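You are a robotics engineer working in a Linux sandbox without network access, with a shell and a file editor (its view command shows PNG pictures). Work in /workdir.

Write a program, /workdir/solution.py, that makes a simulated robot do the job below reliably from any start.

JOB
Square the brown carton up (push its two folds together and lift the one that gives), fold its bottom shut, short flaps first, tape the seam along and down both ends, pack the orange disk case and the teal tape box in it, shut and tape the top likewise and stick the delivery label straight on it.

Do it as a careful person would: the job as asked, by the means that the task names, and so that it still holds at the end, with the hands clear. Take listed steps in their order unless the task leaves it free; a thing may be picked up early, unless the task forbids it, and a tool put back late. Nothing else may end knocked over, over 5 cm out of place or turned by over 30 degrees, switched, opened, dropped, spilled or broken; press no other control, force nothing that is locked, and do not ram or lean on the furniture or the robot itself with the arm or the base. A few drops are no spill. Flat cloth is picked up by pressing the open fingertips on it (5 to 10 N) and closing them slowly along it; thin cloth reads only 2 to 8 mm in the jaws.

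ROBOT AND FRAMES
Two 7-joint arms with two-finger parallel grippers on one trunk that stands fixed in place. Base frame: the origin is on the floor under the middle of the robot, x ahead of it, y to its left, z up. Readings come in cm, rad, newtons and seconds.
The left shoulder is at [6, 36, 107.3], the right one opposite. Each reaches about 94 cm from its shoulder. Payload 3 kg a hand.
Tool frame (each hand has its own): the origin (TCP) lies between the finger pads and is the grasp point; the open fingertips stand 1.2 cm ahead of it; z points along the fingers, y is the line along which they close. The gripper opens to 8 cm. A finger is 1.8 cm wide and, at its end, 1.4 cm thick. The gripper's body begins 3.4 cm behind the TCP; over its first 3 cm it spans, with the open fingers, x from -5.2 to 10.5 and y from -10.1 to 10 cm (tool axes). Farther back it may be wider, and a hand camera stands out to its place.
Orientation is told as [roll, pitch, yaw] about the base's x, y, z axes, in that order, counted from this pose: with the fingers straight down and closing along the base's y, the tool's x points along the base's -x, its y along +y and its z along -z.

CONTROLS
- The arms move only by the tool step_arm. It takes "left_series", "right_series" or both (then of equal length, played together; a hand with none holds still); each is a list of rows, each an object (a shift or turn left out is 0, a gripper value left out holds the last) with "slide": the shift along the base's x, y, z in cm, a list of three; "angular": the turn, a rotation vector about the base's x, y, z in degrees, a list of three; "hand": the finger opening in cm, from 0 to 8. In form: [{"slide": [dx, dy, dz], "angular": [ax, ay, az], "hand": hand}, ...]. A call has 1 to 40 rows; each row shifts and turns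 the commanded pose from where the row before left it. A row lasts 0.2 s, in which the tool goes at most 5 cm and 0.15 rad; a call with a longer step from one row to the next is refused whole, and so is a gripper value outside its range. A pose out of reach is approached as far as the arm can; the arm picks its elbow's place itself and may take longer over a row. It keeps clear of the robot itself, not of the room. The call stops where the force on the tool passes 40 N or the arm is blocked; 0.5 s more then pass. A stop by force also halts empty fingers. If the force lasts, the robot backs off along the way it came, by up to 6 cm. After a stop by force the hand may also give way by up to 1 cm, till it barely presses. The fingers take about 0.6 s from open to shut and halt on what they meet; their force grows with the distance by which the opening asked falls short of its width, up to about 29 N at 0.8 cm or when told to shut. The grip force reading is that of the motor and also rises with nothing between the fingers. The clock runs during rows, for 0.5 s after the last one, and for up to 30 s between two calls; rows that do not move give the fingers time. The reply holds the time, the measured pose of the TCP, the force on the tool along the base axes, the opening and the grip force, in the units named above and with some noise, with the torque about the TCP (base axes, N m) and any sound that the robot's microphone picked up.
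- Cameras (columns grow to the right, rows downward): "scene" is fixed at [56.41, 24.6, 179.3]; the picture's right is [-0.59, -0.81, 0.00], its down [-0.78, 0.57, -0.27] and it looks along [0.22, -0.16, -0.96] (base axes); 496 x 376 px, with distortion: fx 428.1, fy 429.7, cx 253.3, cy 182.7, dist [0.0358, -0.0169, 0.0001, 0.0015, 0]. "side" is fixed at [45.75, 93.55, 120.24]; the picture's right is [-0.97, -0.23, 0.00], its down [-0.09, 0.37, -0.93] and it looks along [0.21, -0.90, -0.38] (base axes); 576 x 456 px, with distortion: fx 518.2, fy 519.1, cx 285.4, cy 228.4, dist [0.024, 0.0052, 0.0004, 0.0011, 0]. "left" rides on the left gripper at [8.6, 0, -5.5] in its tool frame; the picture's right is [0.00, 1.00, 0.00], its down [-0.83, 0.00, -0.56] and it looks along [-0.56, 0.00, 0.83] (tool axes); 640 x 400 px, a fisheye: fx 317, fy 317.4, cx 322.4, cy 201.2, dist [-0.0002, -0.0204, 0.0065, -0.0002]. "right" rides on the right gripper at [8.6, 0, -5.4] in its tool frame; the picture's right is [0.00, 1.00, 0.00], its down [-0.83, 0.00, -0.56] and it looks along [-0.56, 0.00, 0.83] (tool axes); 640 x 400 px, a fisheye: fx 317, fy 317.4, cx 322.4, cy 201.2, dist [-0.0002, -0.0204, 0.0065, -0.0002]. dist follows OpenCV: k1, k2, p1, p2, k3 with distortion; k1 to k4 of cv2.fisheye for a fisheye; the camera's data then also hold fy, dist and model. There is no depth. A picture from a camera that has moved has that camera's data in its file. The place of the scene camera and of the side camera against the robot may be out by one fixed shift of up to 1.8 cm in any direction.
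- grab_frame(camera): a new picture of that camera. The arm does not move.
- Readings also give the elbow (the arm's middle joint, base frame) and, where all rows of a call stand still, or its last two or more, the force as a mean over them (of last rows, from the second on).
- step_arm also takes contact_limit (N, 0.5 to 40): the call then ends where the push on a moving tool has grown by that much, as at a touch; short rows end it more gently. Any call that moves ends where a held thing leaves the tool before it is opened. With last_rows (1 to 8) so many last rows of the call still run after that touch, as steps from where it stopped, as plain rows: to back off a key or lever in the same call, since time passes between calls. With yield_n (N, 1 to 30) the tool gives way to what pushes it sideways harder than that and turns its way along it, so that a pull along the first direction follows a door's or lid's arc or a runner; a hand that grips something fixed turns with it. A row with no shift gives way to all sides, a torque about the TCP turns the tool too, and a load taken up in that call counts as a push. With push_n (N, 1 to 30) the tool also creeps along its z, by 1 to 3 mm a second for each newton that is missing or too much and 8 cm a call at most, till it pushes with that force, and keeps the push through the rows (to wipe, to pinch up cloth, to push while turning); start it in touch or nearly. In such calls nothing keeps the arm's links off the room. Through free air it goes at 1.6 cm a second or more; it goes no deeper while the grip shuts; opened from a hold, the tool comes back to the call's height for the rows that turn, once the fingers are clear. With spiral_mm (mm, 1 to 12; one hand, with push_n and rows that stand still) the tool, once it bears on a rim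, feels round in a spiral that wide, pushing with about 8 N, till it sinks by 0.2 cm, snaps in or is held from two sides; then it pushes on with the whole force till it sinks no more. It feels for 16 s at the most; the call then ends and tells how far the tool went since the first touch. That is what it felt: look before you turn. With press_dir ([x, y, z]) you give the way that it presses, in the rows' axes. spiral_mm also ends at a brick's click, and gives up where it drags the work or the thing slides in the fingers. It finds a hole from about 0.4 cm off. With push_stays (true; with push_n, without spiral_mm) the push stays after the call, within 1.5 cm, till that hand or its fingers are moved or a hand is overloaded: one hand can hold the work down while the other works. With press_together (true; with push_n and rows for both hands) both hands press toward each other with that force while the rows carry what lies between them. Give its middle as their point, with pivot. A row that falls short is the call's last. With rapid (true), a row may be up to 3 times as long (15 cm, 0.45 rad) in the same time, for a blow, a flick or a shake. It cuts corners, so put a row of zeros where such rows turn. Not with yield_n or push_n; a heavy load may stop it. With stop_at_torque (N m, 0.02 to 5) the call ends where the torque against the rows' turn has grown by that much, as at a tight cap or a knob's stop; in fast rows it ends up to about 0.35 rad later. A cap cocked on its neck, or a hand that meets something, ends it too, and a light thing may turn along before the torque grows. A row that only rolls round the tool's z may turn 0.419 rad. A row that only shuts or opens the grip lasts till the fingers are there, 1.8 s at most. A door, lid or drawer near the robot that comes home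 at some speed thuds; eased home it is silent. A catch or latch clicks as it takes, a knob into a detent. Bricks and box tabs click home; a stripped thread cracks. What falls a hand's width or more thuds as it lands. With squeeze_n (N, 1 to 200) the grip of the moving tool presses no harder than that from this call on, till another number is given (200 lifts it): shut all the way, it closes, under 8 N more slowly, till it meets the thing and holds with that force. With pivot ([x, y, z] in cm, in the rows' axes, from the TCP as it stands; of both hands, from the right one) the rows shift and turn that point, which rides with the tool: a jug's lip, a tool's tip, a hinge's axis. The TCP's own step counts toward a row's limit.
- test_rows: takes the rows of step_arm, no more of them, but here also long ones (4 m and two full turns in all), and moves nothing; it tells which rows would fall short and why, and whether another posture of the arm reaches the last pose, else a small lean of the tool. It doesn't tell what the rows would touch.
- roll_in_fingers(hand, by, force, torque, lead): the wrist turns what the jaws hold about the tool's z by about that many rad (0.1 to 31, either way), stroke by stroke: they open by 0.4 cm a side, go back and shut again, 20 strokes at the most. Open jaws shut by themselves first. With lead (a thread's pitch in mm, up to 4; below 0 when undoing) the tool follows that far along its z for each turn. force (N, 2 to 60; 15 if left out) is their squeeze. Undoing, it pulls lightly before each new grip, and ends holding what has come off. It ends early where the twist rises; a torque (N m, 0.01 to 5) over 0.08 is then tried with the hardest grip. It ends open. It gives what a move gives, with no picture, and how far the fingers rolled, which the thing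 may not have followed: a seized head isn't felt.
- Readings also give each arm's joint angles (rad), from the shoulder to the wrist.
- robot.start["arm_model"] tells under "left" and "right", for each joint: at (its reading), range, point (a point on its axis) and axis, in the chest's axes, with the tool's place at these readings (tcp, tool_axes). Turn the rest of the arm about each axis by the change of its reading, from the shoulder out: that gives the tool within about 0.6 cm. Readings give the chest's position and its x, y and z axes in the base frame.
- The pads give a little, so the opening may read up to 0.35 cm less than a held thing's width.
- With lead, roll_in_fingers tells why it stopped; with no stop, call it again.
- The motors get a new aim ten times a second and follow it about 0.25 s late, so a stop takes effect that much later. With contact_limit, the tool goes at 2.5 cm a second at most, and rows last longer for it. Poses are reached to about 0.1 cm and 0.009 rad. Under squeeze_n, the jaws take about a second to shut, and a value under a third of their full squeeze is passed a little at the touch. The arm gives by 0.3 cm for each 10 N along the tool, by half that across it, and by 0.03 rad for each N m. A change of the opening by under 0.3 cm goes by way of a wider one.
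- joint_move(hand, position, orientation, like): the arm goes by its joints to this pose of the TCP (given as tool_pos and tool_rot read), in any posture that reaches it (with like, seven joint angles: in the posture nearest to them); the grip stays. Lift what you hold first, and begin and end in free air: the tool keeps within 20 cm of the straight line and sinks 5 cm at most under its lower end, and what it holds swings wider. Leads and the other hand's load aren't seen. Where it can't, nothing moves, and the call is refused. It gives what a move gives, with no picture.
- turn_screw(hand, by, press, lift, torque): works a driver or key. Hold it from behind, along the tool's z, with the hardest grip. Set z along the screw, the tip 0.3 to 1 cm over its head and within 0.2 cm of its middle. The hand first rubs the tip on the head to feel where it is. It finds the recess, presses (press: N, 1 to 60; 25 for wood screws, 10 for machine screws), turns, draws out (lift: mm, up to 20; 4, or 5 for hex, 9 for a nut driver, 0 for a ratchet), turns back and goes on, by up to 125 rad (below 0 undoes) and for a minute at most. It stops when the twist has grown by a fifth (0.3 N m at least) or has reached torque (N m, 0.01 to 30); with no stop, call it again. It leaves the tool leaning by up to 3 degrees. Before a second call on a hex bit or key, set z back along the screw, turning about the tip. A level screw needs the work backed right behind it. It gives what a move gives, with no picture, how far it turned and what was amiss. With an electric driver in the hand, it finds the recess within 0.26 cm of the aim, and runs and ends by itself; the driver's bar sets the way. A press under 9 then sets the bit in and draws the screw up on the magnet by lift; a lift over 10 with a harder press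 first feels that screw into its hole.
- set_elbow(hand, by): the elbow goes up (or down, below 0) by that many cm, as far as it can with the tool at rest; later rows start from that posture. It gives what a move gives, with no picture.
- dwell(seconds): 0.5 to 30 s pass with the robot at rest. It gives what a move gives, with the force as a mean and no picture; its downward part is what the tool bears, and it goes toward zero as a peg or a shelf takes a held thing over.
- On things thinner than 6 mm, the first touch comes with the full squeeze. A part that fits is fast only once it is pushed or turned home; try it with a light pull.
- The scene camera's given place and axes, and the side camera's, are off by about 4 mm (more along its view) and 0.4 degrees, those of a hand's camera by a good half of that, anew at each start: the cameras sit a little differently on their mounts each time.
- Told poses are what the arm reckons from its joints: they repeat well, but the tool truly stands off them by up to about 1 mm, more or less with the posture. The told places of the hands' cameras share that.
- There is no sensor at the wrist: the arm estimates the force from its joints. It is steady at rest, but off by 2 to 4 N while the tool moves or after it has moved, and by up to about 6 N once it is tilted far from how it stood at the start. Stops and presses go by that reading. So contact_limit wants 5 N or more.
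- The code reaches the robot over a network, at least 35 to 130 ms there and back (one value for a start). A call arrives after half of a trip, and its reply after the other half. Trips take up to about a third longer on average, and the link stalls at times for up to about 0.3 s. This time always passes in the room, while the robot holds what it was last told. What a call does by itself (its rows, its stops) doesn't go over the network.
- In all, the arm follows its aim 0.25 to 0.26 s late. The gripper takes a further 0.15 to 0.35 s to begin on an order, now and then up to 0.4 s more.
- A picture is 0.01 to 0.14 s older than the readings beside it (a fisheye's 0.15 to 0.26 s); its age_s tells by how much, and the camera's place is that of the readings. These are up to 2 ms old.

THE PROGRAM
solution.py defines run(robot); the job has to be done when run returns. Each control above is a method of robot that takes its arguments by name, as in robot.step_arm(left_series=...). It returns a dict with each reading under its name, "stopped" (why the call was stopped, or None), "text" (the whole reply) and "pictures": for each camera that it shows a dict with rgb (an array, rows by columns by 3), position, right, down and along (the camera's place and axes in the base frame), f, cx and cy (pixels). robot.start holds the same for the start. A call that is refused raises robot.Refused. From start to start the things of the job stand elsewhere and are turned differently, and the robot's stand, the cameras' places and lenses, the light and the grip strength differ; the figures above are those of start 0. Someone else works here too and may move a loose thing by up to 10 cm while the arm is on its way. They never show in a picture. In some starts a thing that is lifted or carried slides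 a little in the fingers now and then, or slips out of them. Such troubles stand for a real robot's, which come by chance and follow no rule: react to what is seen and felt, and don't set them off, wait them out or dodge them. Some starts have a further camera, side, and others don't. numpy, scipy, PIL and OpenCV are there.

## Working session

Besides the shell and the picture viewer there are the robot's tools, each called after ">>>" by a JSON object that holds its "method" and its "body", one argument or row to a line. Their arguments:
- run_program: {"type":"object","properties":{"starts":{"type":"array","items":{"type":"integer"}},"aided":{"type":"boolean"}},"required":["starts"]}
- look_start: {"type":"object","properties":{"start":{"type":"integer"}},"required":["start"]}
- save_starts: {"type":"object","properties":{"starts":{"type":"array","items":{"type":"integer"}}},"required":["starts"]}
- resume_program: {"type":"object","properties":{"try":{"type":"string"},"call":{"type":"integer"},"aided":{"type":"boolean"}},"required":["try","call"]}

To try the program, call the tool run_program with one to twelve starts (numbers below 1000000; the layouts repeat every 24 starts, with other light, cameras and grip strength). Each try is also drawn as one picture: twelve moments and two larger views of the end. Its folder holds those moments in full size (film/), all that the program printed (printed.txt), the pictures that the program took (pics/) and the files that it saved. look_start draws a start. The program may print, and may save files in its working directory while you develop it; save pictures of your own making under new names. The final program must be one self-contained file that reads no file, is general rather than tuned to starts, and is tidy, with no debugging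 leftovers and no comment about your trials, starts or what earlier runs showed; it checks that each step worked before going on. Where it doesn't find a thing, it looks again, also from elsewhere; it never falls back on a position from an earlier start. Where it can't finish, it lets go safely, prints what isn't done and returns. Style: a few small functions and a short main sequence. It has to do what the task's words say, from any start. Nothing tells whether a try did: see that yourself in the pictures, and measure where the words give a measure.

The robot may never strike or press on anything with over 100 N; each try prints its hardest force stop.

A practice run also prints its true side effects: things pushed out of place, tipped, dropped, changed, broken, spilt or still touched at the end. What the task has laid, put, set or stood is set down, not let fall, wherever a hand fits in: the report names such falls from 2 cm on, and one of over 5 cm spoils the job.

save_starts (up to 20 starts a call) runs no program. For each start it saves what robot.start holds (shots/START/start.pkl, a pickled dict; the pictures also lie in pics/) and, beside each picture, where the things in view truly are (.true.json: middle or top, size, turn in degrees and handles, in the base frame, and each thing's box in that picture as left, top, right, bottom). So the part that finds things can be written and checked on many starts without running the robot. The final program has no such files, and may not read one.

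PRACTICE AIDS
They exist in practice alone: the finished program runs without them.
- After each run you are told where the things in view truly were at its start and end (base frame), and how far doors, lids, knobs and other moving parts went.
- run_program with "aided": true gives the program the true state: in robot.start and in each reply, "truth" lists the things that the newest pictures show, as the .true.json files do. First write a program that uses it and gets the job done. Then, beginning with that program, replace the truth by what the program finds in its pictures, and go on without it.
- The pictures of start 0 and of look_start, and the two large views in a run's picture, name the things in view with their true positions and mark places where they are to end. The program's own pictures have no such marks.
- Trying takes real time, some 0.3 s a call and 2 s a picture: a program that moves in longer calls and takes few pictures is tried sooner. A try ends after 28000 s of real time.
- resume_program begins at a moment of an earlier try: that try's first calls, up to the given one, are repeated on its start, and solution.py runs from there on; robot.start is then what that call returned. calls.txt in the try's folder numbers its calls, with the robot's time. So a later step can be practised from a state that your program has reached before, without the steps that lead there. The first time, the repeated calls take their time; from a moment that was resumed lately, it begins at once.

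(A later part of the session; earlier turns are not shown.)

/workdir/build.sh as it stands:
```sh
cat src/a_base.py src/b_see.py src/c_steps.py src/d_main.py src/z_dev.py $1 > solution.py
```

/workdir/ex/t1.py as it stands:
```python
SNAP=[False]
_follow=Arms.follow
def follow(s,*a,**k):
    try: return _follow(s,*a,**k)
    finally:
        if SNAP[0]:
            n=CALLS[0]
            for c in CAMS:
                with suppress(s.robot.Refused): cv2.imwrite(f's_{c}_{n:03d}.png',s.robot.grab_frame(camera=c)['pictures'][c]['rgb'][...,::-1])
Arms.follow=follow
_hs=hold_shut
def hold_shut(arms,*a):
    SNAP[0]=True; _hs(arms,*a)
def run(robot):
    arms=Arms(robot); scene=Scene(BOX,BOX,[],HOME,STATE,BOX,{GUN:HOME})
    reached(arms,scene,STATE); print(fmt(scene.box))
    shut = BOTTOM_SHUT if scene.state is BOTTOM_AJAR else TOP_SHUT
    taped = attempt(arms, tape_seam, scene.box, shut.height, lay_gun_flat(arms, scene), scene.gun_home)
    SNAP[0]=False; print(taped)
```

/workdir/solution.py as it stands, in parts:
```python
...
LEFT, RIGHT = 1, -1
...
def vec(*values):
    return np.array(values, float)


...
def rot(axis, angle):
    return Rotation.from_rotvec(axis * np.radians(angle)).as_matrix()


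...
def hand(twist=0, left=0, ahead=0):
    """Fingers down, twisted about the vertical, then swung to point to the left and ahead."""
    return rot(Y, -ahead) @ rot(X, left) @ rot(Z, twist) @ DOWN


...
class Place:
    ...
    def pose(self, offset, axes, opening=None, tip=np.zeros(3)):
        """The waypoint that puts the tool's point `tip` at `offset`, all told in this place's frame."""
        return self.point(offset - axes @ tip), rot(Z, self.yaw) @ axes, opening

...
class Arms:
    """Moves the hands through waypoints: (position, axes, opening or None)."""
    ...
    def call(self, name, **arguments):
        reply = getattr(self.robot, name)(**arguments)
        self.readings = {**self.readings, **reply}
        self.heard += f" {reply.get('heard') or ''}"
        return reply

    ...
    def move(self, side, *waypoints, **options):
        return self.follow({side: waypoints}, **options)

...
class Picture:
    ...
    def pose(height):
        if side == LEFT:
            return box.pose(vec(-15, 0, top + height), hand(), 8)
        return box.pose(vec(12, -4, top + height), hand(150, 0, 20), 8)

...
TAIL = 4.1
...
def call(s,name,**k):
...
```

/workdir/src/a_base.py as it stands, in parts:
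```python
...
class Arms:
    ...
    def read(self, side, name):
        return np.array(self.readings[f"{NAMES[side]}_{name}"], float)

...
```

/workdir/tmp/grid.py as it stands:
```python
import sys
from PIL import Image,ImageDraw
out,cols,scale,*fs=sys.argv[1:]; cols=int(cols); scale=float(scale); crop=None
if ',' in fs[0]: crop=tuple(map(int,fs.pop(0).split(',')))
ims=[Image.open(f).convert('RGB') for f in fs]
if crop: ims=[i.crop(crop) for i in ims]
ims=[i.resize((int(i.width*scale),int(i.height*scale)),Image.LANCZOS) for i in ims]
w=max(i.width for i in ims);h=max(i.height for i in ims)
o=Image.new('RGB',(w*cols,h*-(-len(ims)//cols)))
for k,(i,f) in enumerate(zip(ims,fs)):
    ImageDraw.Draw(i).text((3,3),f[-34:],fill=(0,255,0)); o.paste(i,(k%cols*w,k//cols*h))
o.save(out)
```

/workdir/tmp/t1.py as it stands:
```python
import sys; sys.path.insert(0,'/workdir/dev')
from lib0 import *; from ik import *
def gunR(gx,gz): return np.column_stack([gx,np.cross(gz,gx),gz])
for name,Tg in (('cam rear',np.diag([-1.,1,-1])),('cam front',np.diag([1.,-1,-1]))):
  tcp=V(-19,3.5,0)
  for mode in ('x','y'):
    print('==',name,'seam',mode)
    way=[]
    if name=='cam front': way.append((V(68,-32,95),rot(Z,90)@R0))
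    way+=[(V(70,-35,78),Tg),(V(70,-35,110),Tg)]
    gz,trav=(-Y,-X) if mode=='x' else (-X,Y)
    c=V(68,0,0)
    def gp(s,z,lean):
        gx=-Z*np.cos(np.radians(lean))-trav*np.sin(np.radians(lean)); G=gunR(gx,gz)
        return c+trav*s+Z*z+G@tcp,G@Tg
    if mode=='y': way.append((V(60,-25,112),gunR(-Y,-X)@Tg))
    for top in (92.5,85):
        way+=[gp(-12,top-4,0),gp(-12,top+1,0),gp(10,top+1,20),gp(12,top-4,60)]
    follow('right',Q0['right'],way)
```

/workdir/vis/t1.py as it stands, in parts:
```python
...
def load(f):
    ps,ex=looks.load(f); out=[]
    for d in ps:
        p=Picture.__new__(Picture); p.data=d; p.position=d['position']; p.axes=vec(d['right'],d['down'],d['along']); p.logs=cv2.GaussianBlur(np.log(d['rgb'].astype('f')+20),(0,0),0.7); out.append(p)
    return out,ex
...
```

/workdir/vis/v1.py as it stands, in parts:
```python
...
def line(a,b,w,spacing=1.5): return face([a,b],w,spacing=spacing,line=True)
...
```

View /workdir/tmp/o.png

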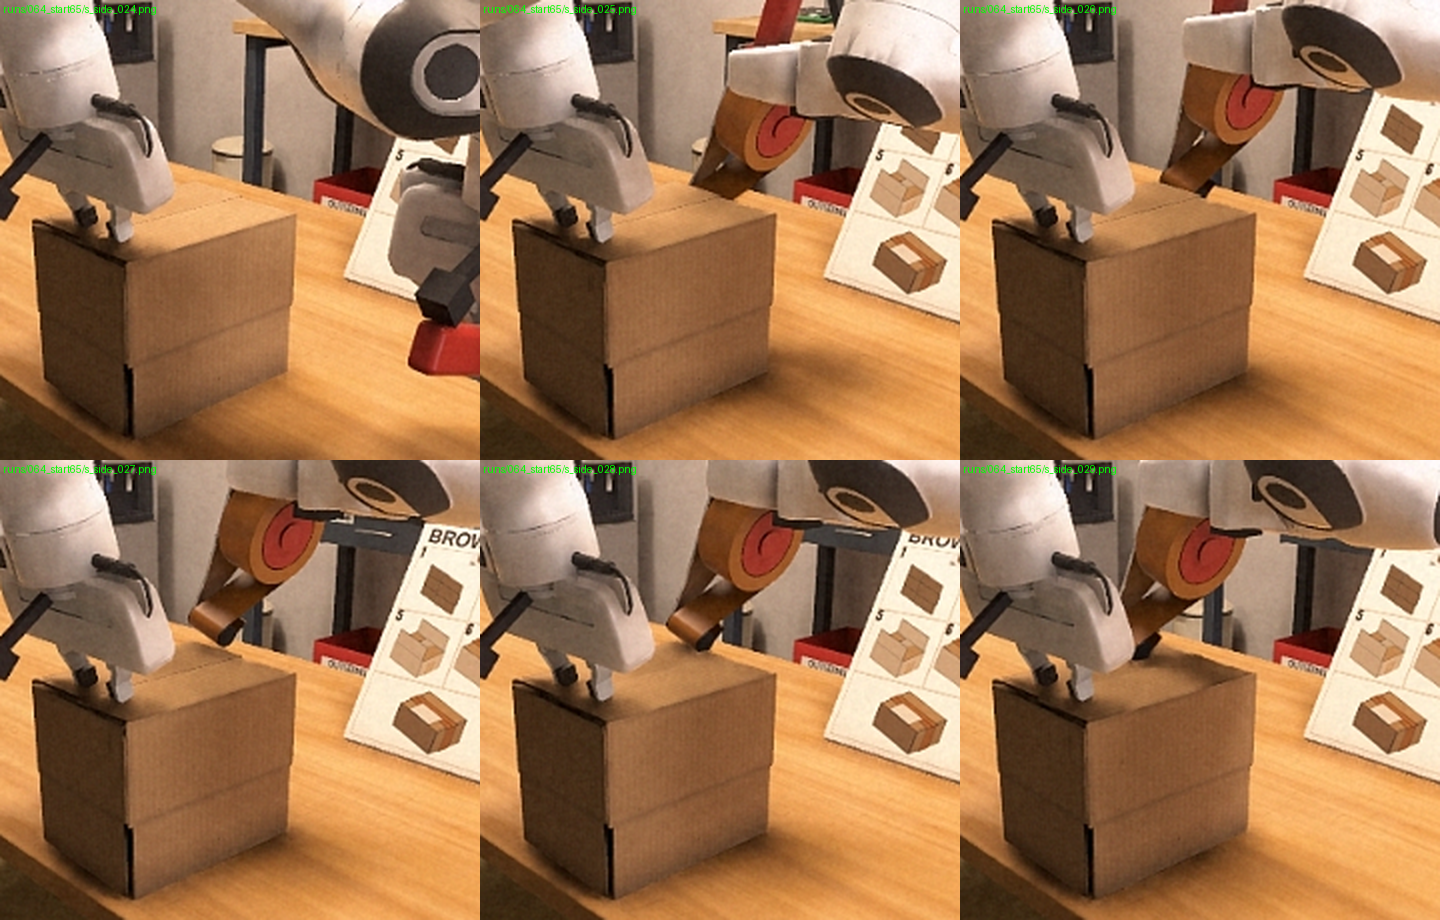

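```bash
cd /workdir && grep -h -E "run_tape" runs/051_start49/moves.txt | cut -c1-200 | sed -E 's/ p\[[^]]*\]//g' | head -34; for d in runs/0[45]*; do [ -f $d/moves.txt ] && grep -h -E "run_tape" $d/moves.txt | head -1 | grep -E "g(1[0-9]|2[0-6]) " >/dev/null && echo $d $(grep -h -E "run_tape" $d/moves.txt | sed -n '1p;2p;3p' | sed -E 's/.*\| r p\[[^]]*\] //' ); done; grep -A12 "^#26 " runs/064_start65/texts.txt | cut -c1-200
```

```text
#129 run_tape:665 t309.4 | l F[-0.1 1.0 14.8] o3.89 g0 | r F[0.1 3.1 -1.8] o2.21 g21  
#130 run_tape:666 t312.3 | l F[-1.7 0.9 16.5] o3.89 g0 | r F[5.3 3.7 -1.9] o2.37 g21  
#131 run_tape:668 t315.1 | l F[-2.4 0.3 16.0] o3.91 g0 | r F[3.8 3.5 -1.7] o2.21 g21  
#132 run_tape:669 t317.3 | l F[-0.2 0.6 2.0] o3.99 g0 | r F[1.6 3.9 3.3] o2.21 g22  stopped in row 8 (right hand): the force on the tool changed by as much a
#133 run_tape:672 t320.1 | l F[0.7 -0.3 1.9] o3.99 g0 | r F[3.8 2.2 9.3] o2.21 g21  
#134 run_tape:673 t325.1 | l F[-1.0 1.0 1.2] o7.98 g0 | r F[2.0 2.2 8.3] o2.21 g21  
#135 run_tape:674 t327.1 | l F[-4.5 -1.1 11.3] o8.0 g0 | r F[2.7 2.0 8.5] o2.21 g21  
#136 run_tape:675 t334.0 | l F[-3.1 -0.4 12.6] o8.0 g0 | r F[3.0 3.1 5.4] o2.31 g21  
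#137 run_tape:676 t338.9 | l F[-3.1 -1.4 11.2] o8.0 g0 | r F[2.2 3.9 1.0] o2.21 g21  
#138 run_tape:677 t340.5 | l F[-1.1 -3.1 11.3] o8.0 g0 | r F[-4.9 5.0 -0.4] o2.29 g21 rip 
#139 run_tape:679 t342.9 | l F[-1.3 -1.4 11.8] o8.0 g0 | r F[-1.9 4.4 0.8] o2.31 g21 rip 
#140 run_tape:682 t347.4 | l F[2.6 -2.8 11.1] o7.98 g0 | r F[-6.6 3.6 0.0] o2.33 g20  
#141 run_tape:682 t349.0 | l F[1.7 -0.4 9.9] o7.98 g0 | r F[1.1 3.8 -1.4] o2.35 g21  
#142 run_tape:682 t350.6 | l F[1.6 -2.0 10.6] o7.98 g0 | r F[0.2 1.8 -0.6] o2.33 g21  
#143 run_tape:682 t352.2 | l F[1.7 -2.0 12.8] o7.98 g0 | r F[-0.6 3.9 -0.7] o2.33 g21  
#144 run_tape:685 t356.1 | l F[1.3 -1.5 11.3] o7.98 g0 | r F[1.6 3.5 -1.4] o2.21 g21 snap 
#145 run_tape:686 t358.9 | l F[-1.1 -1.6 -1.7] o8.0 g0 | r F[0.7 4.0 0.0] o2.21 g21  
#174 run_tape:665 t414.7 | l F[-0.9 -1.0 13.2] o3.91 g0 | r F[0.5 2.4 -0.4] o2.21 g21  
#175 run_tape:666 t417.7 | l F[-1.1 -1.6 13.0] o3.91 g0 | r F[5.7 3.0 -1.5] o2.39 g21 rip, rip 
#176 run_tape:668 t420.4 | l F[-1.7 -1.5 14.4] o3.91 g0 | r F[1.2 2.3 -0.5] o2.21 g21  
#177 run_tape:669 t422.7 | l F[0.1 -0.2 0.8] o3.99 g0 | r F[2.0 3.9 3.5] o2.21 g21 rip stopped in row 9 (right hand): the force on the tool changed by as muc
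#178 run_tape:672 t425.5 | l F[-0.3 -0.8 0.2] o3.99 g0 | r F[3.9 3.6 9.5] o2.21 g21 rip, rip 
#179 run_tape:673 t430.5 | l F[0.0 0.3 -0.3] o8.0 g0 | r F[1.2 4.2 8.9] o2.21 g21  
#180 run_tape:674 t432.4 | l F[-2.2 -0.7 9.1] o7.98 g0 | r F[2.3 4.3 7.0] o2.21 g21  
#181 run_tape:675 t439.4 | l F[-1.5 -1.3 8.3] o8.0 g0 | r F[3.9 4.3 8.2] o2.23 g21 rip, rip, rip, rip 
#182 run_tape:676 t444.2 | l F[-2.9 -1.0 11.0] o8.0 g0 | r F[3.2 3.3 -0.3] o2.21 g22  
#183 run_tape:677 t445.8 | l F[0.4 -0.6 9.3] o8.0 g0 | r F[-4.6 2.6 0.7] o2.29 g21 rip 
#184 run_tape:679 t448.2 | l F[0.8 -1.8 9.1] o8.0 g0 | r F[-2.5 3.6 -0.4] o2.31 g21 rip, rip 
#185 run_tape:682 t452.9 | l F[-0.8 -0.3 8.7] o7.98 g0 | r F[0.7 3.2 -1.3] o2.33 g21  
#186 run_tape:682 t454.5 | l F[0.3 -0.4 9.3] o8.0 g0 | r F[0.2 3.4 -2.3] o2.33 g21  
#187 run_tape:682 t456.1 | l F[0.3 -1.3 9.8] o8.0 g0 | r F[1.1 3.5 0.3] o2.33 g21  
#188 run_tape:682 t457.7 | l F[-0.1 -0.8 9.8] o7.98 g0 | r F[-3.8 3.7 1.8] o2.33 g21 snap 
#189 run_tape:685 t461.8 | l F[3.1 -0.8 8.7] o7.98 g0 | r F[2.3 5.3 -0.7] o2.21 g21  
#190 run_tape:686 t464.4 | l F[0.2 -2.8 -0.3] o8.0 g0 | r F[0.7 3.2 -0.7] o2.21 g22  
runs/041_start3 F[-0.5 0.2 -4.6] o2.21 g22 F[4.4 -0.3 -5.7] o2.31 g22 rip F[2.1 1.7 -4.0] o2.21 g22
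runs/045_start25 F[-3.2 -1.2 -3.0] o2.18 g26 F[1.8 -1.4 -3.7] o2.33 g26 rip, rip F[-3.0 -1.6 -3.1] o2.18 g27
runs/045_start27 F[3.2 1.4 -4.5] o2.19 g21 F[6.2 1.1 -5.4] o2.37 g22 rip, rip F[2.7 1.6 -3.2] o2.19 g21
runs/045_start28 F[-1.9 0.9 -3.5] o2.2 g26 F[2.1 -2.2 -5.1] o2.36 g26 rip, rip F[-3.2 -1.3 -3.3] o2.2 g26
runs/048_start35 F[1.6 0.6 -1.3] o2.18 g24 F[7.7 -0.3 -1.1] o2.35 g25 rip, rip F[1.3 0.7 -0.2] o2.21 g25
runs/048_start37 F[-2.6 -4.3 -5.2] o2.19 g25 F[1.5 -4.1 -6.2] o2.32 g25 rip, rip F[-2.3 -4.1 -5.5] o2.19 g25
runs/048_start40 F[-2.2 2.8 -3.5] o2.18 g24 F[2.3 0.1 -3.7] o2.32 g24 rip, rip F[-2.0 1.1 -3.9] o2.2 g24
runs/051_start49 F[0.1 3.1 -1.8] o2.21 g21 F[5.3 3.7 -1.9] o2.37 g21 F[3.8 3.5 -1.7] o2.21 g21
runs/051_start51 F[-0.5 0.8 0.7] o0.0 g24 stopped in row 13 (right hand): the held thing left the tool; the commanded pose is now the measured one F[0.3 1.3 -1.8] o2.2 g30 F[4.9 3.4 -4.4] o2.34 g30 rip, rip
#26 time_s: 294.2
left_tool_pos: [57.22, -7.3, 93.76]
left_tool_rot: [-0.004, -0.26, -0.002]
left_contact_force: [-1.4, 0.3, 8.1]
left_wrist_torque: [-0.08, 0.01, 0.08]
left_opening: 3.88
left_grip_force: 0.0
left_joint angles: [0.325, 0.478, 0.436, 1.864, -0.569, 0.709, 1.107]
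left_elbow: [25.01, 25.88, 131.9]
right_tool_pos: [78.33, -7.49, 109.18]
right_tool_rot: [1.367, 1.545, -0.221]
right_contact_force: [5.3, 1.3, -4.9]
right_wrist_torque: [-0.15, -0.48, -0.27]
```

```bash
cd /workdir && python3 - <<'EOF'
import pickle,glob
for s in (62,66):
    print(s); print(open(f'runs/063_start{s}/printed.txt').read())
EOF
python3 tmp/grid.py tmp/o.png 4 0.7 runs/063_start62/film/{07,08,09,10,11}* runs/063_start66/film/{09,10,11}*; ls runs/063_start62/film runs/063_start66/film
```

```text
62
tape_seam: stopped in row 7 (left hand): the force on the tool passed its limit at 47 N (the readings are from after the stop); the commanded pose is now the measured one
tape_seam: stopped in row 15 (right hand): the held thing left the tool; the commanded pose is now the measured one
Stopped: the tape gun is not to be seen. Not done: tape the bottom, pack the case and the tape box, fold the top shut, tape the top, stick the label on.

66
tape_seam: stopped in row 1 (right hand): the held thing left the tool; the commanded pose is now the measured one
tape_seam: stopped in row 6 (left hand): the force on the tool passed its limit at 42 N (the readings are from after the stop); the commanded pose is now the measured one
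tape_seam: stopped in row 6 (left hand): the force on the tool passed its limit at 41 N (the readings are from after the stop); the commanded pose is now the measured one
Stopped: the seam is not taped from end to end. Not done: tape the top, stick the label on.

runs/063_start62/film:
00_0s.png
01_43s.png
02_85s.png
03_109s.png
04_150s.png
05_195s.png
06_275s.png
07_349s.png
08_447s.png
09_556s.png
10_798s.png
11_894s.png

runs/063_start66/film:
00_0s.png
01_61s.png
02_86s.png
03_125s.png
04_188s.png
05_238s.png
06_330s.png
07_416s.png
08_575s.png
09_796s.png
10_893s.png
11_1020s.png
```

View /workdir/tmp/o.png

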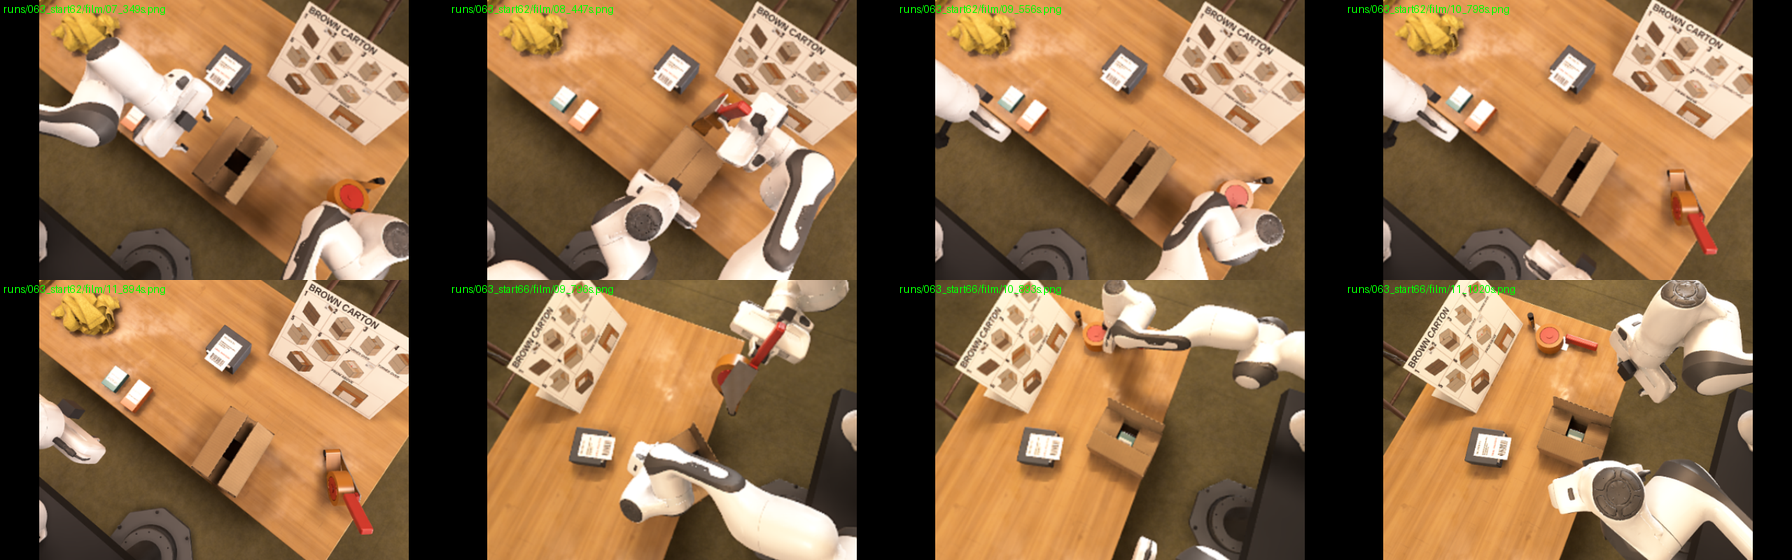

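```bash
cd /workdir && ls shots | head -50 | tr '\n' ' '; ls shots/0 shots/0/pics; cat shots/0/pics/000_scene.json | head -c 600; echo; cat vis/t1.py; ls runs/051_start48 | head -20; cat runs/064_start65/calls.txt | sed -n '120,145p' | awk '{printf "%s:%s:%s  ", $1,$2,substr($4,1,4)} END{print ""}'
```

```text
0 1 10 11 12 13 14 15 16 17 18 19 2 20 21 22 23 3 4 5 6 7 8 9 shots/0:
pics
start.pkl

shots/0/pics:
000_left.json
000_left.png
000_left.true.json
000_right.json
000_right.png
000_right.true.json
000_scene.json
000_scene.png
000_scene.true.json
000_side.json
000_side.png
000_side.true.json
{"position": [56.41, 24.6, 179.3], "right": [-0.5898, -0.8076, 0.0], "down": [-0.777, 0.5674, -0.2727], "along": [0.2202, -0.1608, -0.9621], "f": 428.1, "cx": 253.3, "cy": 182.7, "fy": 429.7, "dist": [0.0358, -0.0169, 0.0001, 0.0015, 0], "model": "radial", "age_s": 0.022}
import sys,os,time,glob; sys.path+=['/workdir/dev','/workdir/tmp']
import looks
exec(open('/workdir/src/a_base.py').read()+open('/workdir/src/b_see.py').read())
def load(f):
    ps,ex=looks.load(f); out=[]
    for d in ps:
        p=Picture.__new__(Picture); p.data=d; p.position=d['position']; p.axes=vec(d['right'],d['down'],d['along']); p.logs=cv2.GaussianBlur(np.log(d['rgb'].astype('f')+20),(0,0),0.7); out.append(p)
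    return out,ex
if __name__=='__main__':
  for f,k in (('035_start14/look01',TUBE),('035_start14/look04',BOTTOM_HALF),('035_start14/look06',GUN),('035_start14/look07',BOTTOM_SHUT),('038_start14/look03',SPREAD),('038_start14/look04',CASE)):
    pics,ex=load(glob.glob(f'/workdir/runs/{f}*')[0]); T=Place(**ex['true']); g=Place(T.x+2.3,T.y-3.1,T.yaw+7); t=time.time()
    s,_,p=match(pics,k,g,(12,12,45)); print(f,f'{s:.2f} {p.x-T.x:5.2f} {p.y-T.y:5.2f} {p.yaw-T.yaw:4.1f}',round(time.time()-t,1))
def recal(pics):
    for p in pics:
        tcp,axes,_=p.data['tool']; seen=tcp; p.position=vec(*p.data['told'])
        for step, reach in ((0.15, 0.2), (0.04, 0.1), (0.015, 0.06)):
            origins = seen + step * lattice(*[range(-6, 7)] * 3).reshape(-1, 3)
            scores = agreement([p], FINGER_PADS, origins, axes, reach); seen = origins[np.argmax(scores)]
        if scores.max()>FINGER_PADS.least: p.position+=tcp-seen
    return pics
calls.txt
ends1.pkl
ends2.pkl
ends3.pkl
ends4.pkl
film
film.png
look01_FLAT.pkl
look02_GUN.pkl
look03_CASE.pkl
look04_TAPE_BOX.pkl
look05_TAPE_BOX.pkl
look06_TAPE_BOX.pkl
look07_CASE.pkl
look08_CASE.pkl
look09_FLAT.pkl
look10_FLAT.pkl
look11_TUBE.pkl
look12_STOOD.pkl
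look13_BOTTOM_HALF.pkl
120:270.3:step  121:271.7:step  122:272.6:step  123:275.8:step  124:275.9:grab  125:276.0:grab  126:277.4:step  127:277.5:grab  128:277.6:grab  129:278.9:step  130:279.0:grab  131:279.1:grab  132:280.7:step  133:280.8:grab  134:280.9:grab  135:282.5:step  136:282.5:grab  137:282.7:grab  138:284.5:step  139:284.6:grab  140:284.7:grab  141:291.1:step  142:291.1:grab  143:291.2:grab  144:294.2:step  145:294.3:grab  
```

```bash
cd /workdir && cat > vis/stand.py <<'EOF'
import cv2,json,numpy as np,pickle
ims=[]
for s in range(24):
    d=json.load(open(f'/workdir/shots/{s}/pics/000_scene.json')); im=cv2.imread(f'/workdir/shots/{s}/pics/000_scene.png')
    T=json.load(open(f'/workdir/shots/{s}/pics/000_scene.true.json')); T=T.get('things',T) if isinstance(T,dict) else T
    xs=np.arange(125,45,-.4); ys=np.arange(50,-70,-.4)
    P=np.stack(np.meshgrid(xs,ys,[75.],indexing='ij'),-1)[:,:,0]
    R=np.array([d['right'],d['down'],d['along']]); r=(P-d['position'])@R.T; u=r[...,:2]/r[...,2:]; q=(u*u).sum(-1,keepdims=True); u=u*(1+d['dist'][0]*q+d['dist'][1]*q*q)
    o=cv2.remap(im,(d['cx']+d['f']*u[...,0]).astype('f'),(d['cy']+d['fy']*u[...,1]).astype('f'),1)
    for x in (90,100): cv2.line(o,(0,int((125-x)/.4)),(300,int((125-x)/.4)),(255,0,0))
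    for y in (-7,-27): cv2.line(o,(int((50-y)/.4),0),(int((50-y)/.4),200),(0,255,0))
    cv2.putText(o,str(s),(3,15),0,.5,(0,0,255),2); ims.append(o)
cv2.imwrite('/workdir/tmp/o.png',np.vstack([np.hstack(ims[i:i+6]) for i in range(0,24,6)]))
EOF
python3 vis/stand.py
```

```text
(no output)
```

View /workdir/tmp/o.png

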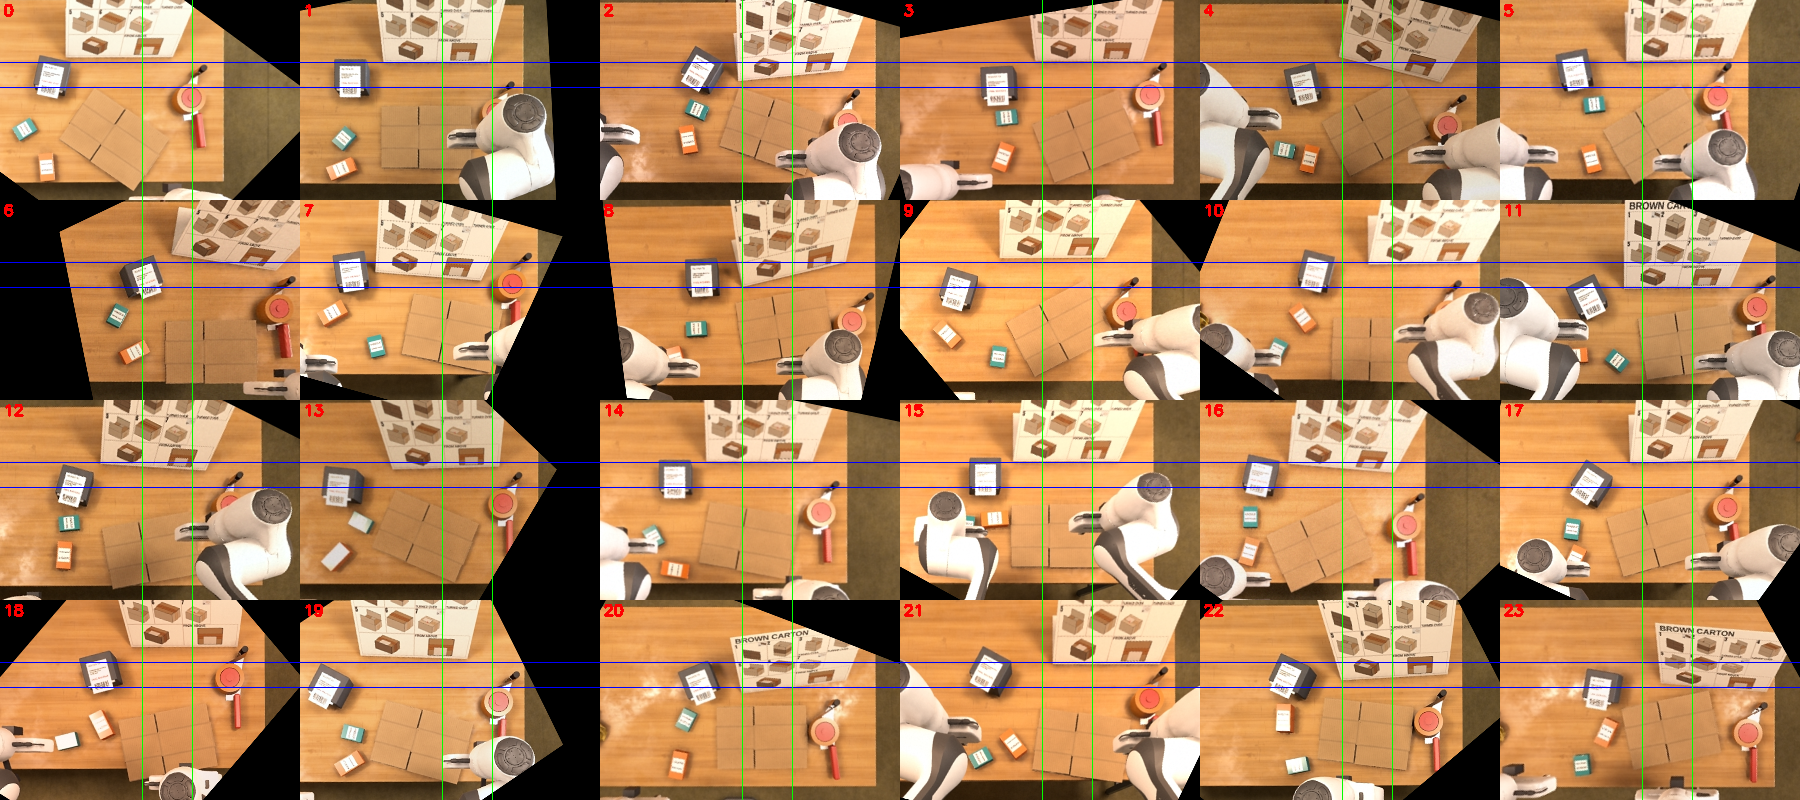

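```bash
cd /workdir && cat > ex/t2.py <<'EOF'
def run(robot):
    arms=Arms(robot); box=BOX; top=TOP
    def roll(*way, **options):
        return arms.move(RIGHT, *[roller(*step) for step in way], **options)
    def roller(x, z, lean, y=0):
        gun = rot(Y, 90 - lean) @ rot(X, 90)
        return box.pose(vec(x, y, top + z) - gun @ to_roller, gun @ hand())
    def rd(tag):
        arms.call('dwell',seconds=1)
        print(tag,'R',arms.read(RIGHT,'contact_force'),arms.read(RIGHT,'wrist_torque'),'o',arms.read(RIGHT,'opening'),'g',arms.read(RIGHT,'grip_force'),'L',arms.read(LEFT,'contact_force'),'j7',arms.read(RIGHT,'joint angles')[-1],arms.heard.split(),flush=True)
    wall, to_roller = 12.1, vec(17.65, -3.5, -0.2)
    for k,(lean,depth,step) in enumerate(VAR):
        roll((wall+1,-TAIL,lean),step=1,turn=4); rd(f'{lean} {depth} free')
        roll((wall-depth,-TAIL,lean),step=step); rd('   pressed')
        for c in ('scene','right'): cv2.imwrite(f's_{c}_{k}.png',robot.grab_frame(camera=c)['pictures'][c]['rgb'][...,::-1])
        roll((wall-depth,-TAIL+2.5,lean),step=.5); rd('   rolled')
        if 'rip' in arms.heard: break
        roll((wall+1,-TAIL+2.5,lean),step=1)
        if 'rip' in arms.heard: print('rip on retreat'); break
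EOF
sh build.sh ex/t2.py; echo "BOX=Place(64.9,-7.2,0); TOP=17.4; VAR=[(0,1.5,.5),(0,.7,.5),(0,3,.5),(-8,1.5,.5),(-15,1.5,.5),(-15,2.5,.5),(-25,1.5,.5),(-35,1.5,.5)]" >> solution.py; python3 -c "import solution"; rm -f looks.txt moves.txt
```

```text
(no output)
```

>>> {"method": "resume_program", "body": {
  "try": "064_start65",
  "call": 143
}}

```text
start 65: the program crashed; ended at 357 s after 55 calls; force stops 0; side effects: delivery back bottom is still touched; delivery front bottom is still touched; delivery gun is still touched; picture: runs/065_start65/film.png
truly, at the start (base frame, cm): brown carton middle [68.8, -5.9, 75.2], turned -74.0 degrees; orange disk case middle [60.8, 19.7, 76.7], turned 65.0 degrees; brown carton inside top [64.8, -7.1, 82.8], turned -74.0 degrees; teal tape box middle [72.9, 20.8, 76.2], turned -98.0 degrees; delivery label middle [87.1, 14.7, 82.5], turned -123.0 degrees; brown carton left bottom flap middle [60.0, -5.3, 75.8], turned to 0.0 degrees (shut 90.0, open 0.0); brown carton front bottom flap middle [60.5, -8.3, 75.2], turned to 0.0 degrees (shut 90.0, open 0.0); brown carton back bottom flap middle [64.7, -22.7, 76.1], turned to 0.0 degrees (shut 90.0, open 0.0); brown carton left wall middle [68.0, -3.0, 75.8], turned to 2.0 degrees (shut 90.0, open 0.0); brown carton right bottom flap middle [66.0, -25.5, 75.4], turned to -0.0 degrees (shut 90.0, open 0.0); brown carton back wall middle [73.0, -20.3, 76.1], turned to 178.0 degrees (shut 90.0, open 0.0); brown carton right wall middle [73.9, -23.2, 75.4], turned to 2.0 degrees (shut 90.0, open 0.0); brown carton left top flap middle [75.9, -0.7, 75.8], turned to 0.0 degrees (shut 90.0, open 0.0); brown carton front top flap middle [77.1,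 -3.5, 75.2], turned to 0.0 degrees (shut 90.0, open 0.0); brown carton back top flap middle [81.3, -17.8, 76.1], turned to 0.0 degrees (shut 90.0, open 0.0); red tape gun middle [76.6, -39.8, 77.9], turned 8.0 degrees
truly, at the end (base frame, cm): brown carton middle [64.7, -14.8, 87.4], turned 0.0 degrees; orange disk case middle [59.8, 41.9, 76.7], turned 90.0 degrees; brown carton inside top [64.7, -7.1, 91.6], turned 0.0 degrees; teal tape box middle [59.8, 31.3, 76.2], turned -91.0 degrees; delivery label middle [87.1, 14.7, 82.5], turned -123.0 degrees; brown carton left bottom flap middle [58.1, -7.3, 91.3], turned to 97.3 degrees (shut 90.0, open 0.0); brown carton left wall middle [54.3, -7.1, 87.4], turned to 87.4 degrees (shut 90.0, open 0.0); red tape gun middle [86.5, -6.5, 101.7], turned 147.0 degrees; brown carton front bottom flap middle [64.7, -10.9, 92.2], turned to 90.5 degrees (shut 90.0, open 0.0); brown carton back bottom flap middle [65.3, -3.2, 92.2], turned to 90.5 degrees (shut 90.0, open 0.0); brown carton back wall middle [65.3, 0.6, 87.4], turned to 92.6 degrees (shut 90.0, open 0.0); brown carton left top flap middle [54.3, -7.1, 79.1], turned to -0.0 degrees (shut 90.0, open 0.0); brown carton right bottom flap middle [71.9, -6.9, 91.4], turned to 96.7 degrees (shut 90.0, open 0.0); brown carton front top flap middle [64.7, -14.7, 78.8], turned to 0.7 degrees (shut 90.0, open 0.0); brown carton back top flap middle [65.3, 0.6, 78.8], turned to 0.4 degrees (shut 90.0, open 0.0); brown carton right wall middle [75.7, -7.0, 87.4], turned to 87.4 degrees (shut 90.0, open 0.0)
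truly, parts that move: brown carton left bottom flap turns from 90 (shut) to 0 (open) degrees: 0 at the start, 0 to 97.4 on the way, 97.3 at the end; brown carton front bottom flap turns from 90 (shut) to 0 (open) degrees: 0 at the start, 0 to 90.5 on the way, 90.5 at the end; brown carton back bottom flap turns from 90 (shut) to 0 (open) degrees: 0 at the start, 0 to 90.5 on the way, 90.5 at the end; brown carton left wall turns from 90 (shut) to 0 (open) degrees: 2 at the start, 2 to 87.4 on the way, 87.4 at the end; brown carton right bottom flap turns from 90 (shut) to 0 (open) degrees: -0 at the start, -0 to 96.7 on the way, 96.7 at the end; brown carton back wall turns from 90 (shut) to 0 (open) degrees: 178 at the start, 92.6 to 178 on the way, 92.6 at the end; brown carton right wall turns from 90 (shut) to 0 (open) degrees: 2 at the start, 2 to 87.4 on the way, 87.4 at the end; brown carton left top flap turns from 90 (shut) to 0 (open) degrees: 0 at the start, 0 to 0 on the way, -0 at the end
03] o 2.32 g 20.3 L [-1.2  0.1  9.1] j7 1.072 []
0 0.7 free R [ 2.4  0.5 -4.1] [-0.2   0.15  0.37] o 2.2 g 20.1 L [-0.3 -0.8  9.8] j7 1.121 []
   pressed R [ 5.8  1.6 -5.9] [ 0.16 -0.48 -0.09] o 2.22 g 20.3 L [-0.6  0.   9.9] j7 1.058 []
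   rolled R [ 5.2  2.1 -6.7] [ 0.01 -0.51 -0.1 ] o 2.24 g 20.2 L [-1.8 -0.3  9.9] j7 1.091 []
0 3 free R [ 2.5  2.2 -5.6] [-0.18  0.09  0.32] o 2.2 g 19.8 L [-1.8  0.1  9.3] j7 1.122 []
   pressed R [ 6.7  0.7 -5.6] [ 0.07 -0.67 -0.09] o 2.46 g 19.9 L [-2.  -0.8  8.4] j7 1.0 []
   rolled R [ 6.6  1.5 -7.1] [ 0.   -0.47  0.1 ] o 2.46 g 19.3 L [-2.1  0.   9.3] j7 1.037 []
-8 1.5 free R [ 4.4  0.1 -4.3] [-0.44 -0.01  0.28] o 2.2 g 19.9 L [-1.   0.2  9.2] j7 1.333 []
   pressed R [ 6.9  1.2 -6. ] [ 0.19 -0.43  0.12] o 2.3 g 19.8 L [-1.4  0.4  9.2] j7 1.229 []
   rolled R [ 6.7  0.7 -9.3] [ 0.33 -0.38  0.1 ] o 2.3 g 19.9 L [-1.5  0.4  8.5] j7 1.26 []
-15 1.5 free R [ 0.7  1.5 -6. ] [ 0.02 -0.05  0.24] o 2.2 g 19.7 L [-0.8 -0.1  8.6] j7 1.59 []
   pressed R [ 6.6  1.3 -4.5] [-0.17 -0.67  0.23] o 2.32 g 20.4 L [-0.8 -0.5  9.6] j7 1.4 []
   rolled R [ 5.7 -0.1 -8.8] [ 0.12 -0.54  0.01] o 2.32 g 19.8 L [-1.2 -0.8 10.3] j7 1.433 []
-15 2.5 free R [ 2.3  0.3 -5.2] [-0.2  -0.04  0.15] o 2.2 g 20.0 L [-0.5 -1.4 10.7] j7 1.588 []
   pressed R [ 6.6  1.9 -5.5] [-0.23 -0.52  0.01] o 2.44 g 19.6 L [-0.7 -1.   9.8] j7 1.356 []
   rolled R [ 6.1  2.1 -6.8] [-0.13 -0.38 -0.04] o 2.44 g 20.0 L [-0.8 -0.6  9.7] j7 1.391 []
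   REACH run 1131 ['right hand out of reach, approached as far as the arm can: row 1 (row 1: the arm is stretched; short by 0.7 cm and 0.017 rad)']
Traceback (most recent call last):
  File "solution.py", line 1131, in run
    roll((wall+1,-TAIL,lean),step=1,turn=4); rd(f'{lean} {depth} free')
    ~~~~^^^^^^^^^^^^^^^^^^^^^^^^^^^^^^^^^^^
  File "solution.py", line 1122, in roll
    return arms.move(RIGHT, *[roller(*step) for step in way], **options)
           ~~~~~~~~~^^^^^^^^^^^^^^^^^^^^^^^^^^^^^^^^^^^^^^^^^^^^^^^^^^^^
  File "solution.py", line 152, in move
    return self.follow({side: waypoints}, **options)
           ~~~~~~~~~~~^^^^^^^^^^^^^^^^^^^^^^^^^^^^^^
  File "solution.py", line 148, in follow
    raise Failed(stopped or "a hand fell short of its pose")
<run_path>.Failed: a hand fell short of its pose
```

```bash
cd /workdir && cat > ex/t2.py <<'EOF'
def run(robot):
    arms=Arms(robot); box=BOX; top=TOP
    def roll(*way, **options):
        return arms.move(RIGHT, *[roller(*step) for step in way], **options)
    def roller(x, z, lean, twist=0):
        gun = rot(Y, 90 - lean) @ rot(X, 90)
        return box.pose(vec(x, 0, top + z) - gun @ to_roller, rot(Y,twist) @ gun @ hand())
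    def rd(tag):
        arms.call('dwell',seconds=1); f=lambda s,n: ' '.join(f'{v:.2f}' for v in np.atleast_1d(arms.read(s,n)))
        print(tag,'R',f(RIGHT,'contact_force'),'T',f(RIGHT,'wrist_torque'),'o',f(RIGHT,'opening'),'L',f(LEFT,'contact_force'),arms.heard.split(),flush=True)
    wall, to_roller = 12.1, vec(17.65, -3.5, -0.2)
    for k,(lean,depth,twist,step) in enumerate(VAR):
        roll((wall+1,-TAIL,lean),step=1,turn=4); print(lean,depth,twist,step)
        roll((wall-depth,-TAIL,lean),(wall-depth,-TAIL,lean,twist),step=step,turn=4); rd('   pressed')
        for c in ('side','right'): cv2.imwrite(f's_{c}_{k}.png',robot.grab_frame(camera=c)['pictures'][c]['rgb'][...,::-1])
        roll((wall-depth,-TAIL+3,lean,twist),step=.5); rd('   rolled')
        if 'rip' in arms.heard: break
        roll((wall+1,-TAIL+3,lean),step=1)
        if 'rip' in arms.heard: print('rip on retreat'); break
EOF
sh build.sh ex/t2.py; echo "BOX=Place(64.9,-7.2,0); TOP=17.4; VAR=[(0,.3,t,.5) for t in (8,12,16,20,24,28)]" >> solution.py; python3 -c "import solution"; rm -f looks.txt moves.txt
```

```text
(no output)
```

>>> {"method": "resume_program", "body": {
  "try": "064_start65",
  "call": 143
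}}

```text
start 65: the program ran to its end; ended at 337 s after 39 calls; force stops 0; side effects: delivery back bottom is still touched; delivery front bottom is still touched; delivery gun is still touched; picture: runs/066_start65/film.png
truly, at the start (base frame, cm): brown carton middle [68.8, -5.9, 75.2], turned -74.0 degrees; orange disk case middle [60.8, 19.7, 76.7], turned 65.0 degrees; brown carton inside top [64.8, -7.1, 82.8], turned -74.0 degrees; teal tape box middle [72.9, 20.8, 76.2], turned -98.0 degrees; delivery label middle [87.1, 14.7, 82.5], turned -123.0 degrees; brown carton left bottom flap middle [60.0, -5.3, 75.8], turned to 0.0 degrees (shut 90.0, open 0.0); brown carton front bottom flap middle [60.5, -8.3, 75.2], turned to 0.0 degrees (shut 90.0, open 0.0); brown carton back bottom flap middle [64.7, -22.7, 76.1], turned to 0.0 degrees (shut 90.0, open 0.0); brown carton left wall middle [68.0, -3.0, 75.8], turned to 2.0 degrees (shut 90.0, open 0.0); brown carton right bottom flap middle [66.0, -25.5, 75.4], turned to -0.0 degrees (shut 90.0, open 0.0); brown carton back wall middle [73.0, -20.3, 76.1], turned to 178.0 degrees (shut 90.0, open 0.0); brown carton right wall middle [73.9, -23.2, 75.4], turned to 2.0 degrees (shut 90.0, open 0.0); brown carton left top flap middle [75.9, -0.7, 75.8], turned to 0.0 degrees (shut 90.0, open 0.0); brown carton front top flap middle [77.1, -3.5, 75.2], turned to 0.0 degrees (shut 90.0, open 0.0); brown carton back top flap middle [81.3, -17.8, 76.1], turned to 0.0 degrees (shut 90.0, open 0.0); red tape gun middle [76.6, -39.8, 77.9], turned 8.0 degrees
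truly, at the end (base frame, cm): brown carton middle [64.7, -14.8, 87.4], turned 0.0 degrees; orange disk case middle [59.8, 41.9, 76.7], turned 90.0 degrees; brown carton inside top [64.7, -7.1, 91.6], turned 0.0 degrees; teal tape box middle [59.8, 31.3, 76.2], turned -91.0 degrees; delivery label middle [87.1, 14.7, 82.5], turned -123.0 degrees; brown carton left bottom flap middle [58.1, -7.3, 91.3], turned to 97.3 degrees (shut 90.0, open 0.0); brown carton left wall middle [54.3, -7.1, 87.4], turned to 87.4 degrees (shut 90.0, open 0.0); brown carton front bottom flap middle [64.7, -11.0, 92.2], turned to 90.5 degrees (shut 90.0, open 0.0); red tape gun middle [82.2, -7.0, 102.7], turned 90.0 degrees; brown carton back bottom flap middle [65.3, -3.2, 92.2], turned to 90.5 degrees (shut 90.0, open 0.0); brown carton back wall middle [65.3, 0.6, 87.4], turned to 92.6 degrees (shut 90.0, open 0.0); brown carton left top flap middle [54.3, -7.1, 79.1], turned to -0.0 degrees (shut 90.0, open 0.0); brown carton right bottom flap middle [71.9, -6.9, 91.4], turned to 96.7 degrees (shut 90.0, open 0.0); brown carton front top flap middle [64.7, -14.7, 78.8], turned to 0.8 degrees (shut 90.0, open 0.0); brown carton right wall middle [75.7, -7.0, 87.4], turned to 87.4 degrees (shut 90.0, open 0.0); label feeder middle [89.2, 13.3, 78.7], turned -123.0 degrees
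truly, parts that move: brown carton left bottom flap turns from 90 (shut) to 0 (open) degrees: 0 at the start, 0 to 97.3 on the way, 97.3 at the end; brown carton front bottom flap turns from 90 (shut) to 0 (open) degrees: 0 at the start, 0 to 90.5 on the way, 90.5 at the end; brown carton back bottom flap turns from 90 (shut) to 0 (open) degrees: 0 at the start, 0 to 90.5 on the way, 90.5 at the end; brown carton left wall turns from 90 (shut) to 0 (open) degrees: 2 at the start, 2 to 87.4 on the way, 87.4 at the end; brown carton right bottom flap turns from 90 (shut) to 0 (open) degrees: -0 at the start, -0 to 96.7 on the way, 96.7 at the end; brown carton back wall turns from 90 (shut) to 0 (open) degrees: 178 at the start, 92.6 to 178 on the way, 92.6 at the end; brown carton right wall turns from 90 (shut) to 0 (open) degrees: 2 at the start, 2 to 87.4 on the way, 87.4 at the end; brown carton left top flap turns from 90 (shut) to 0 (open) degrees: 0 at the start, 0 to 0 on the way, -0 at the end
0 0.3 8 0.5
   pressed R 6.30 0.70 -5.20 T -0.20 -0.70 -0.14 o 2.44 L -1.20 1.10 8.60 []
   rolled R 3.90 1.00 -6.80 T -0.19 -0.43 -0.36 o 2.44 L -1.20 0.40 9.00 []
0 0.3 12 0.5
   pressed R 7.30 1.50 -7.50 T 0.22 -0.64 0.12 o 2.58 L -1.60 0.20 9.60 []
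   rolled R 5.50 0.30 -6.10 T -0.08 -0.39 -0.35 o 2.58 L -1.40 -0.30 9.80 []
0 0.3 16 0.5
   pressed R 5.60 2.60 -5.70 T -0.04 -0.64 0.15 o 2.72 L -2.60 0.00 10.00 []
   rolled R 7.10 0.30 -9.30 T 0.07 -0.51 0.19 o 2.74 L -1.90 0.40 9.20 []
0 0.3 20 0.5
   pressed R 6.90 1.80 -4.30 T -0.17 -0.78 -0.02 o 2.90 L -2.00 0.40 10.30 []
   rolled R 6.20 1.00 -6.00 T -0.27 -0.61 -0.16 o 2.92 L -2.00 0.70 10.20 []
0 0.3 24 0.5
   pressed R 7.90 1.80 -5.30 T -0.22 -0.84 -0.04 o 3.10 L -2.40 0.70 9.50 []
   rolled R 5.30 1.70 -7.40 T 0.12 -0.86 -0.01 o 3.10 L -1.00 -0.40 8.80 ['rip']
```

```bash
cd /workdir && sh build.sh ex/t2.py; echo "BOX=Place(64.9,-7.2,0); TOP=17.4; VAR=[(0,2,0,1),(0,2,0,1.6),(0,2,0,3),(0,4,0,2.5),(0,4,0,5)]" >> solution.py; python3 -c "import solution"; rm -f looks.txt moves.txt; python3 tmp/grid.py tmp/o.png 3 1 runs/066_start65/s_right_{0,3,4}.png runs/066_start65/s_side_{0,3,4}.png
```

```text
(no output)
```

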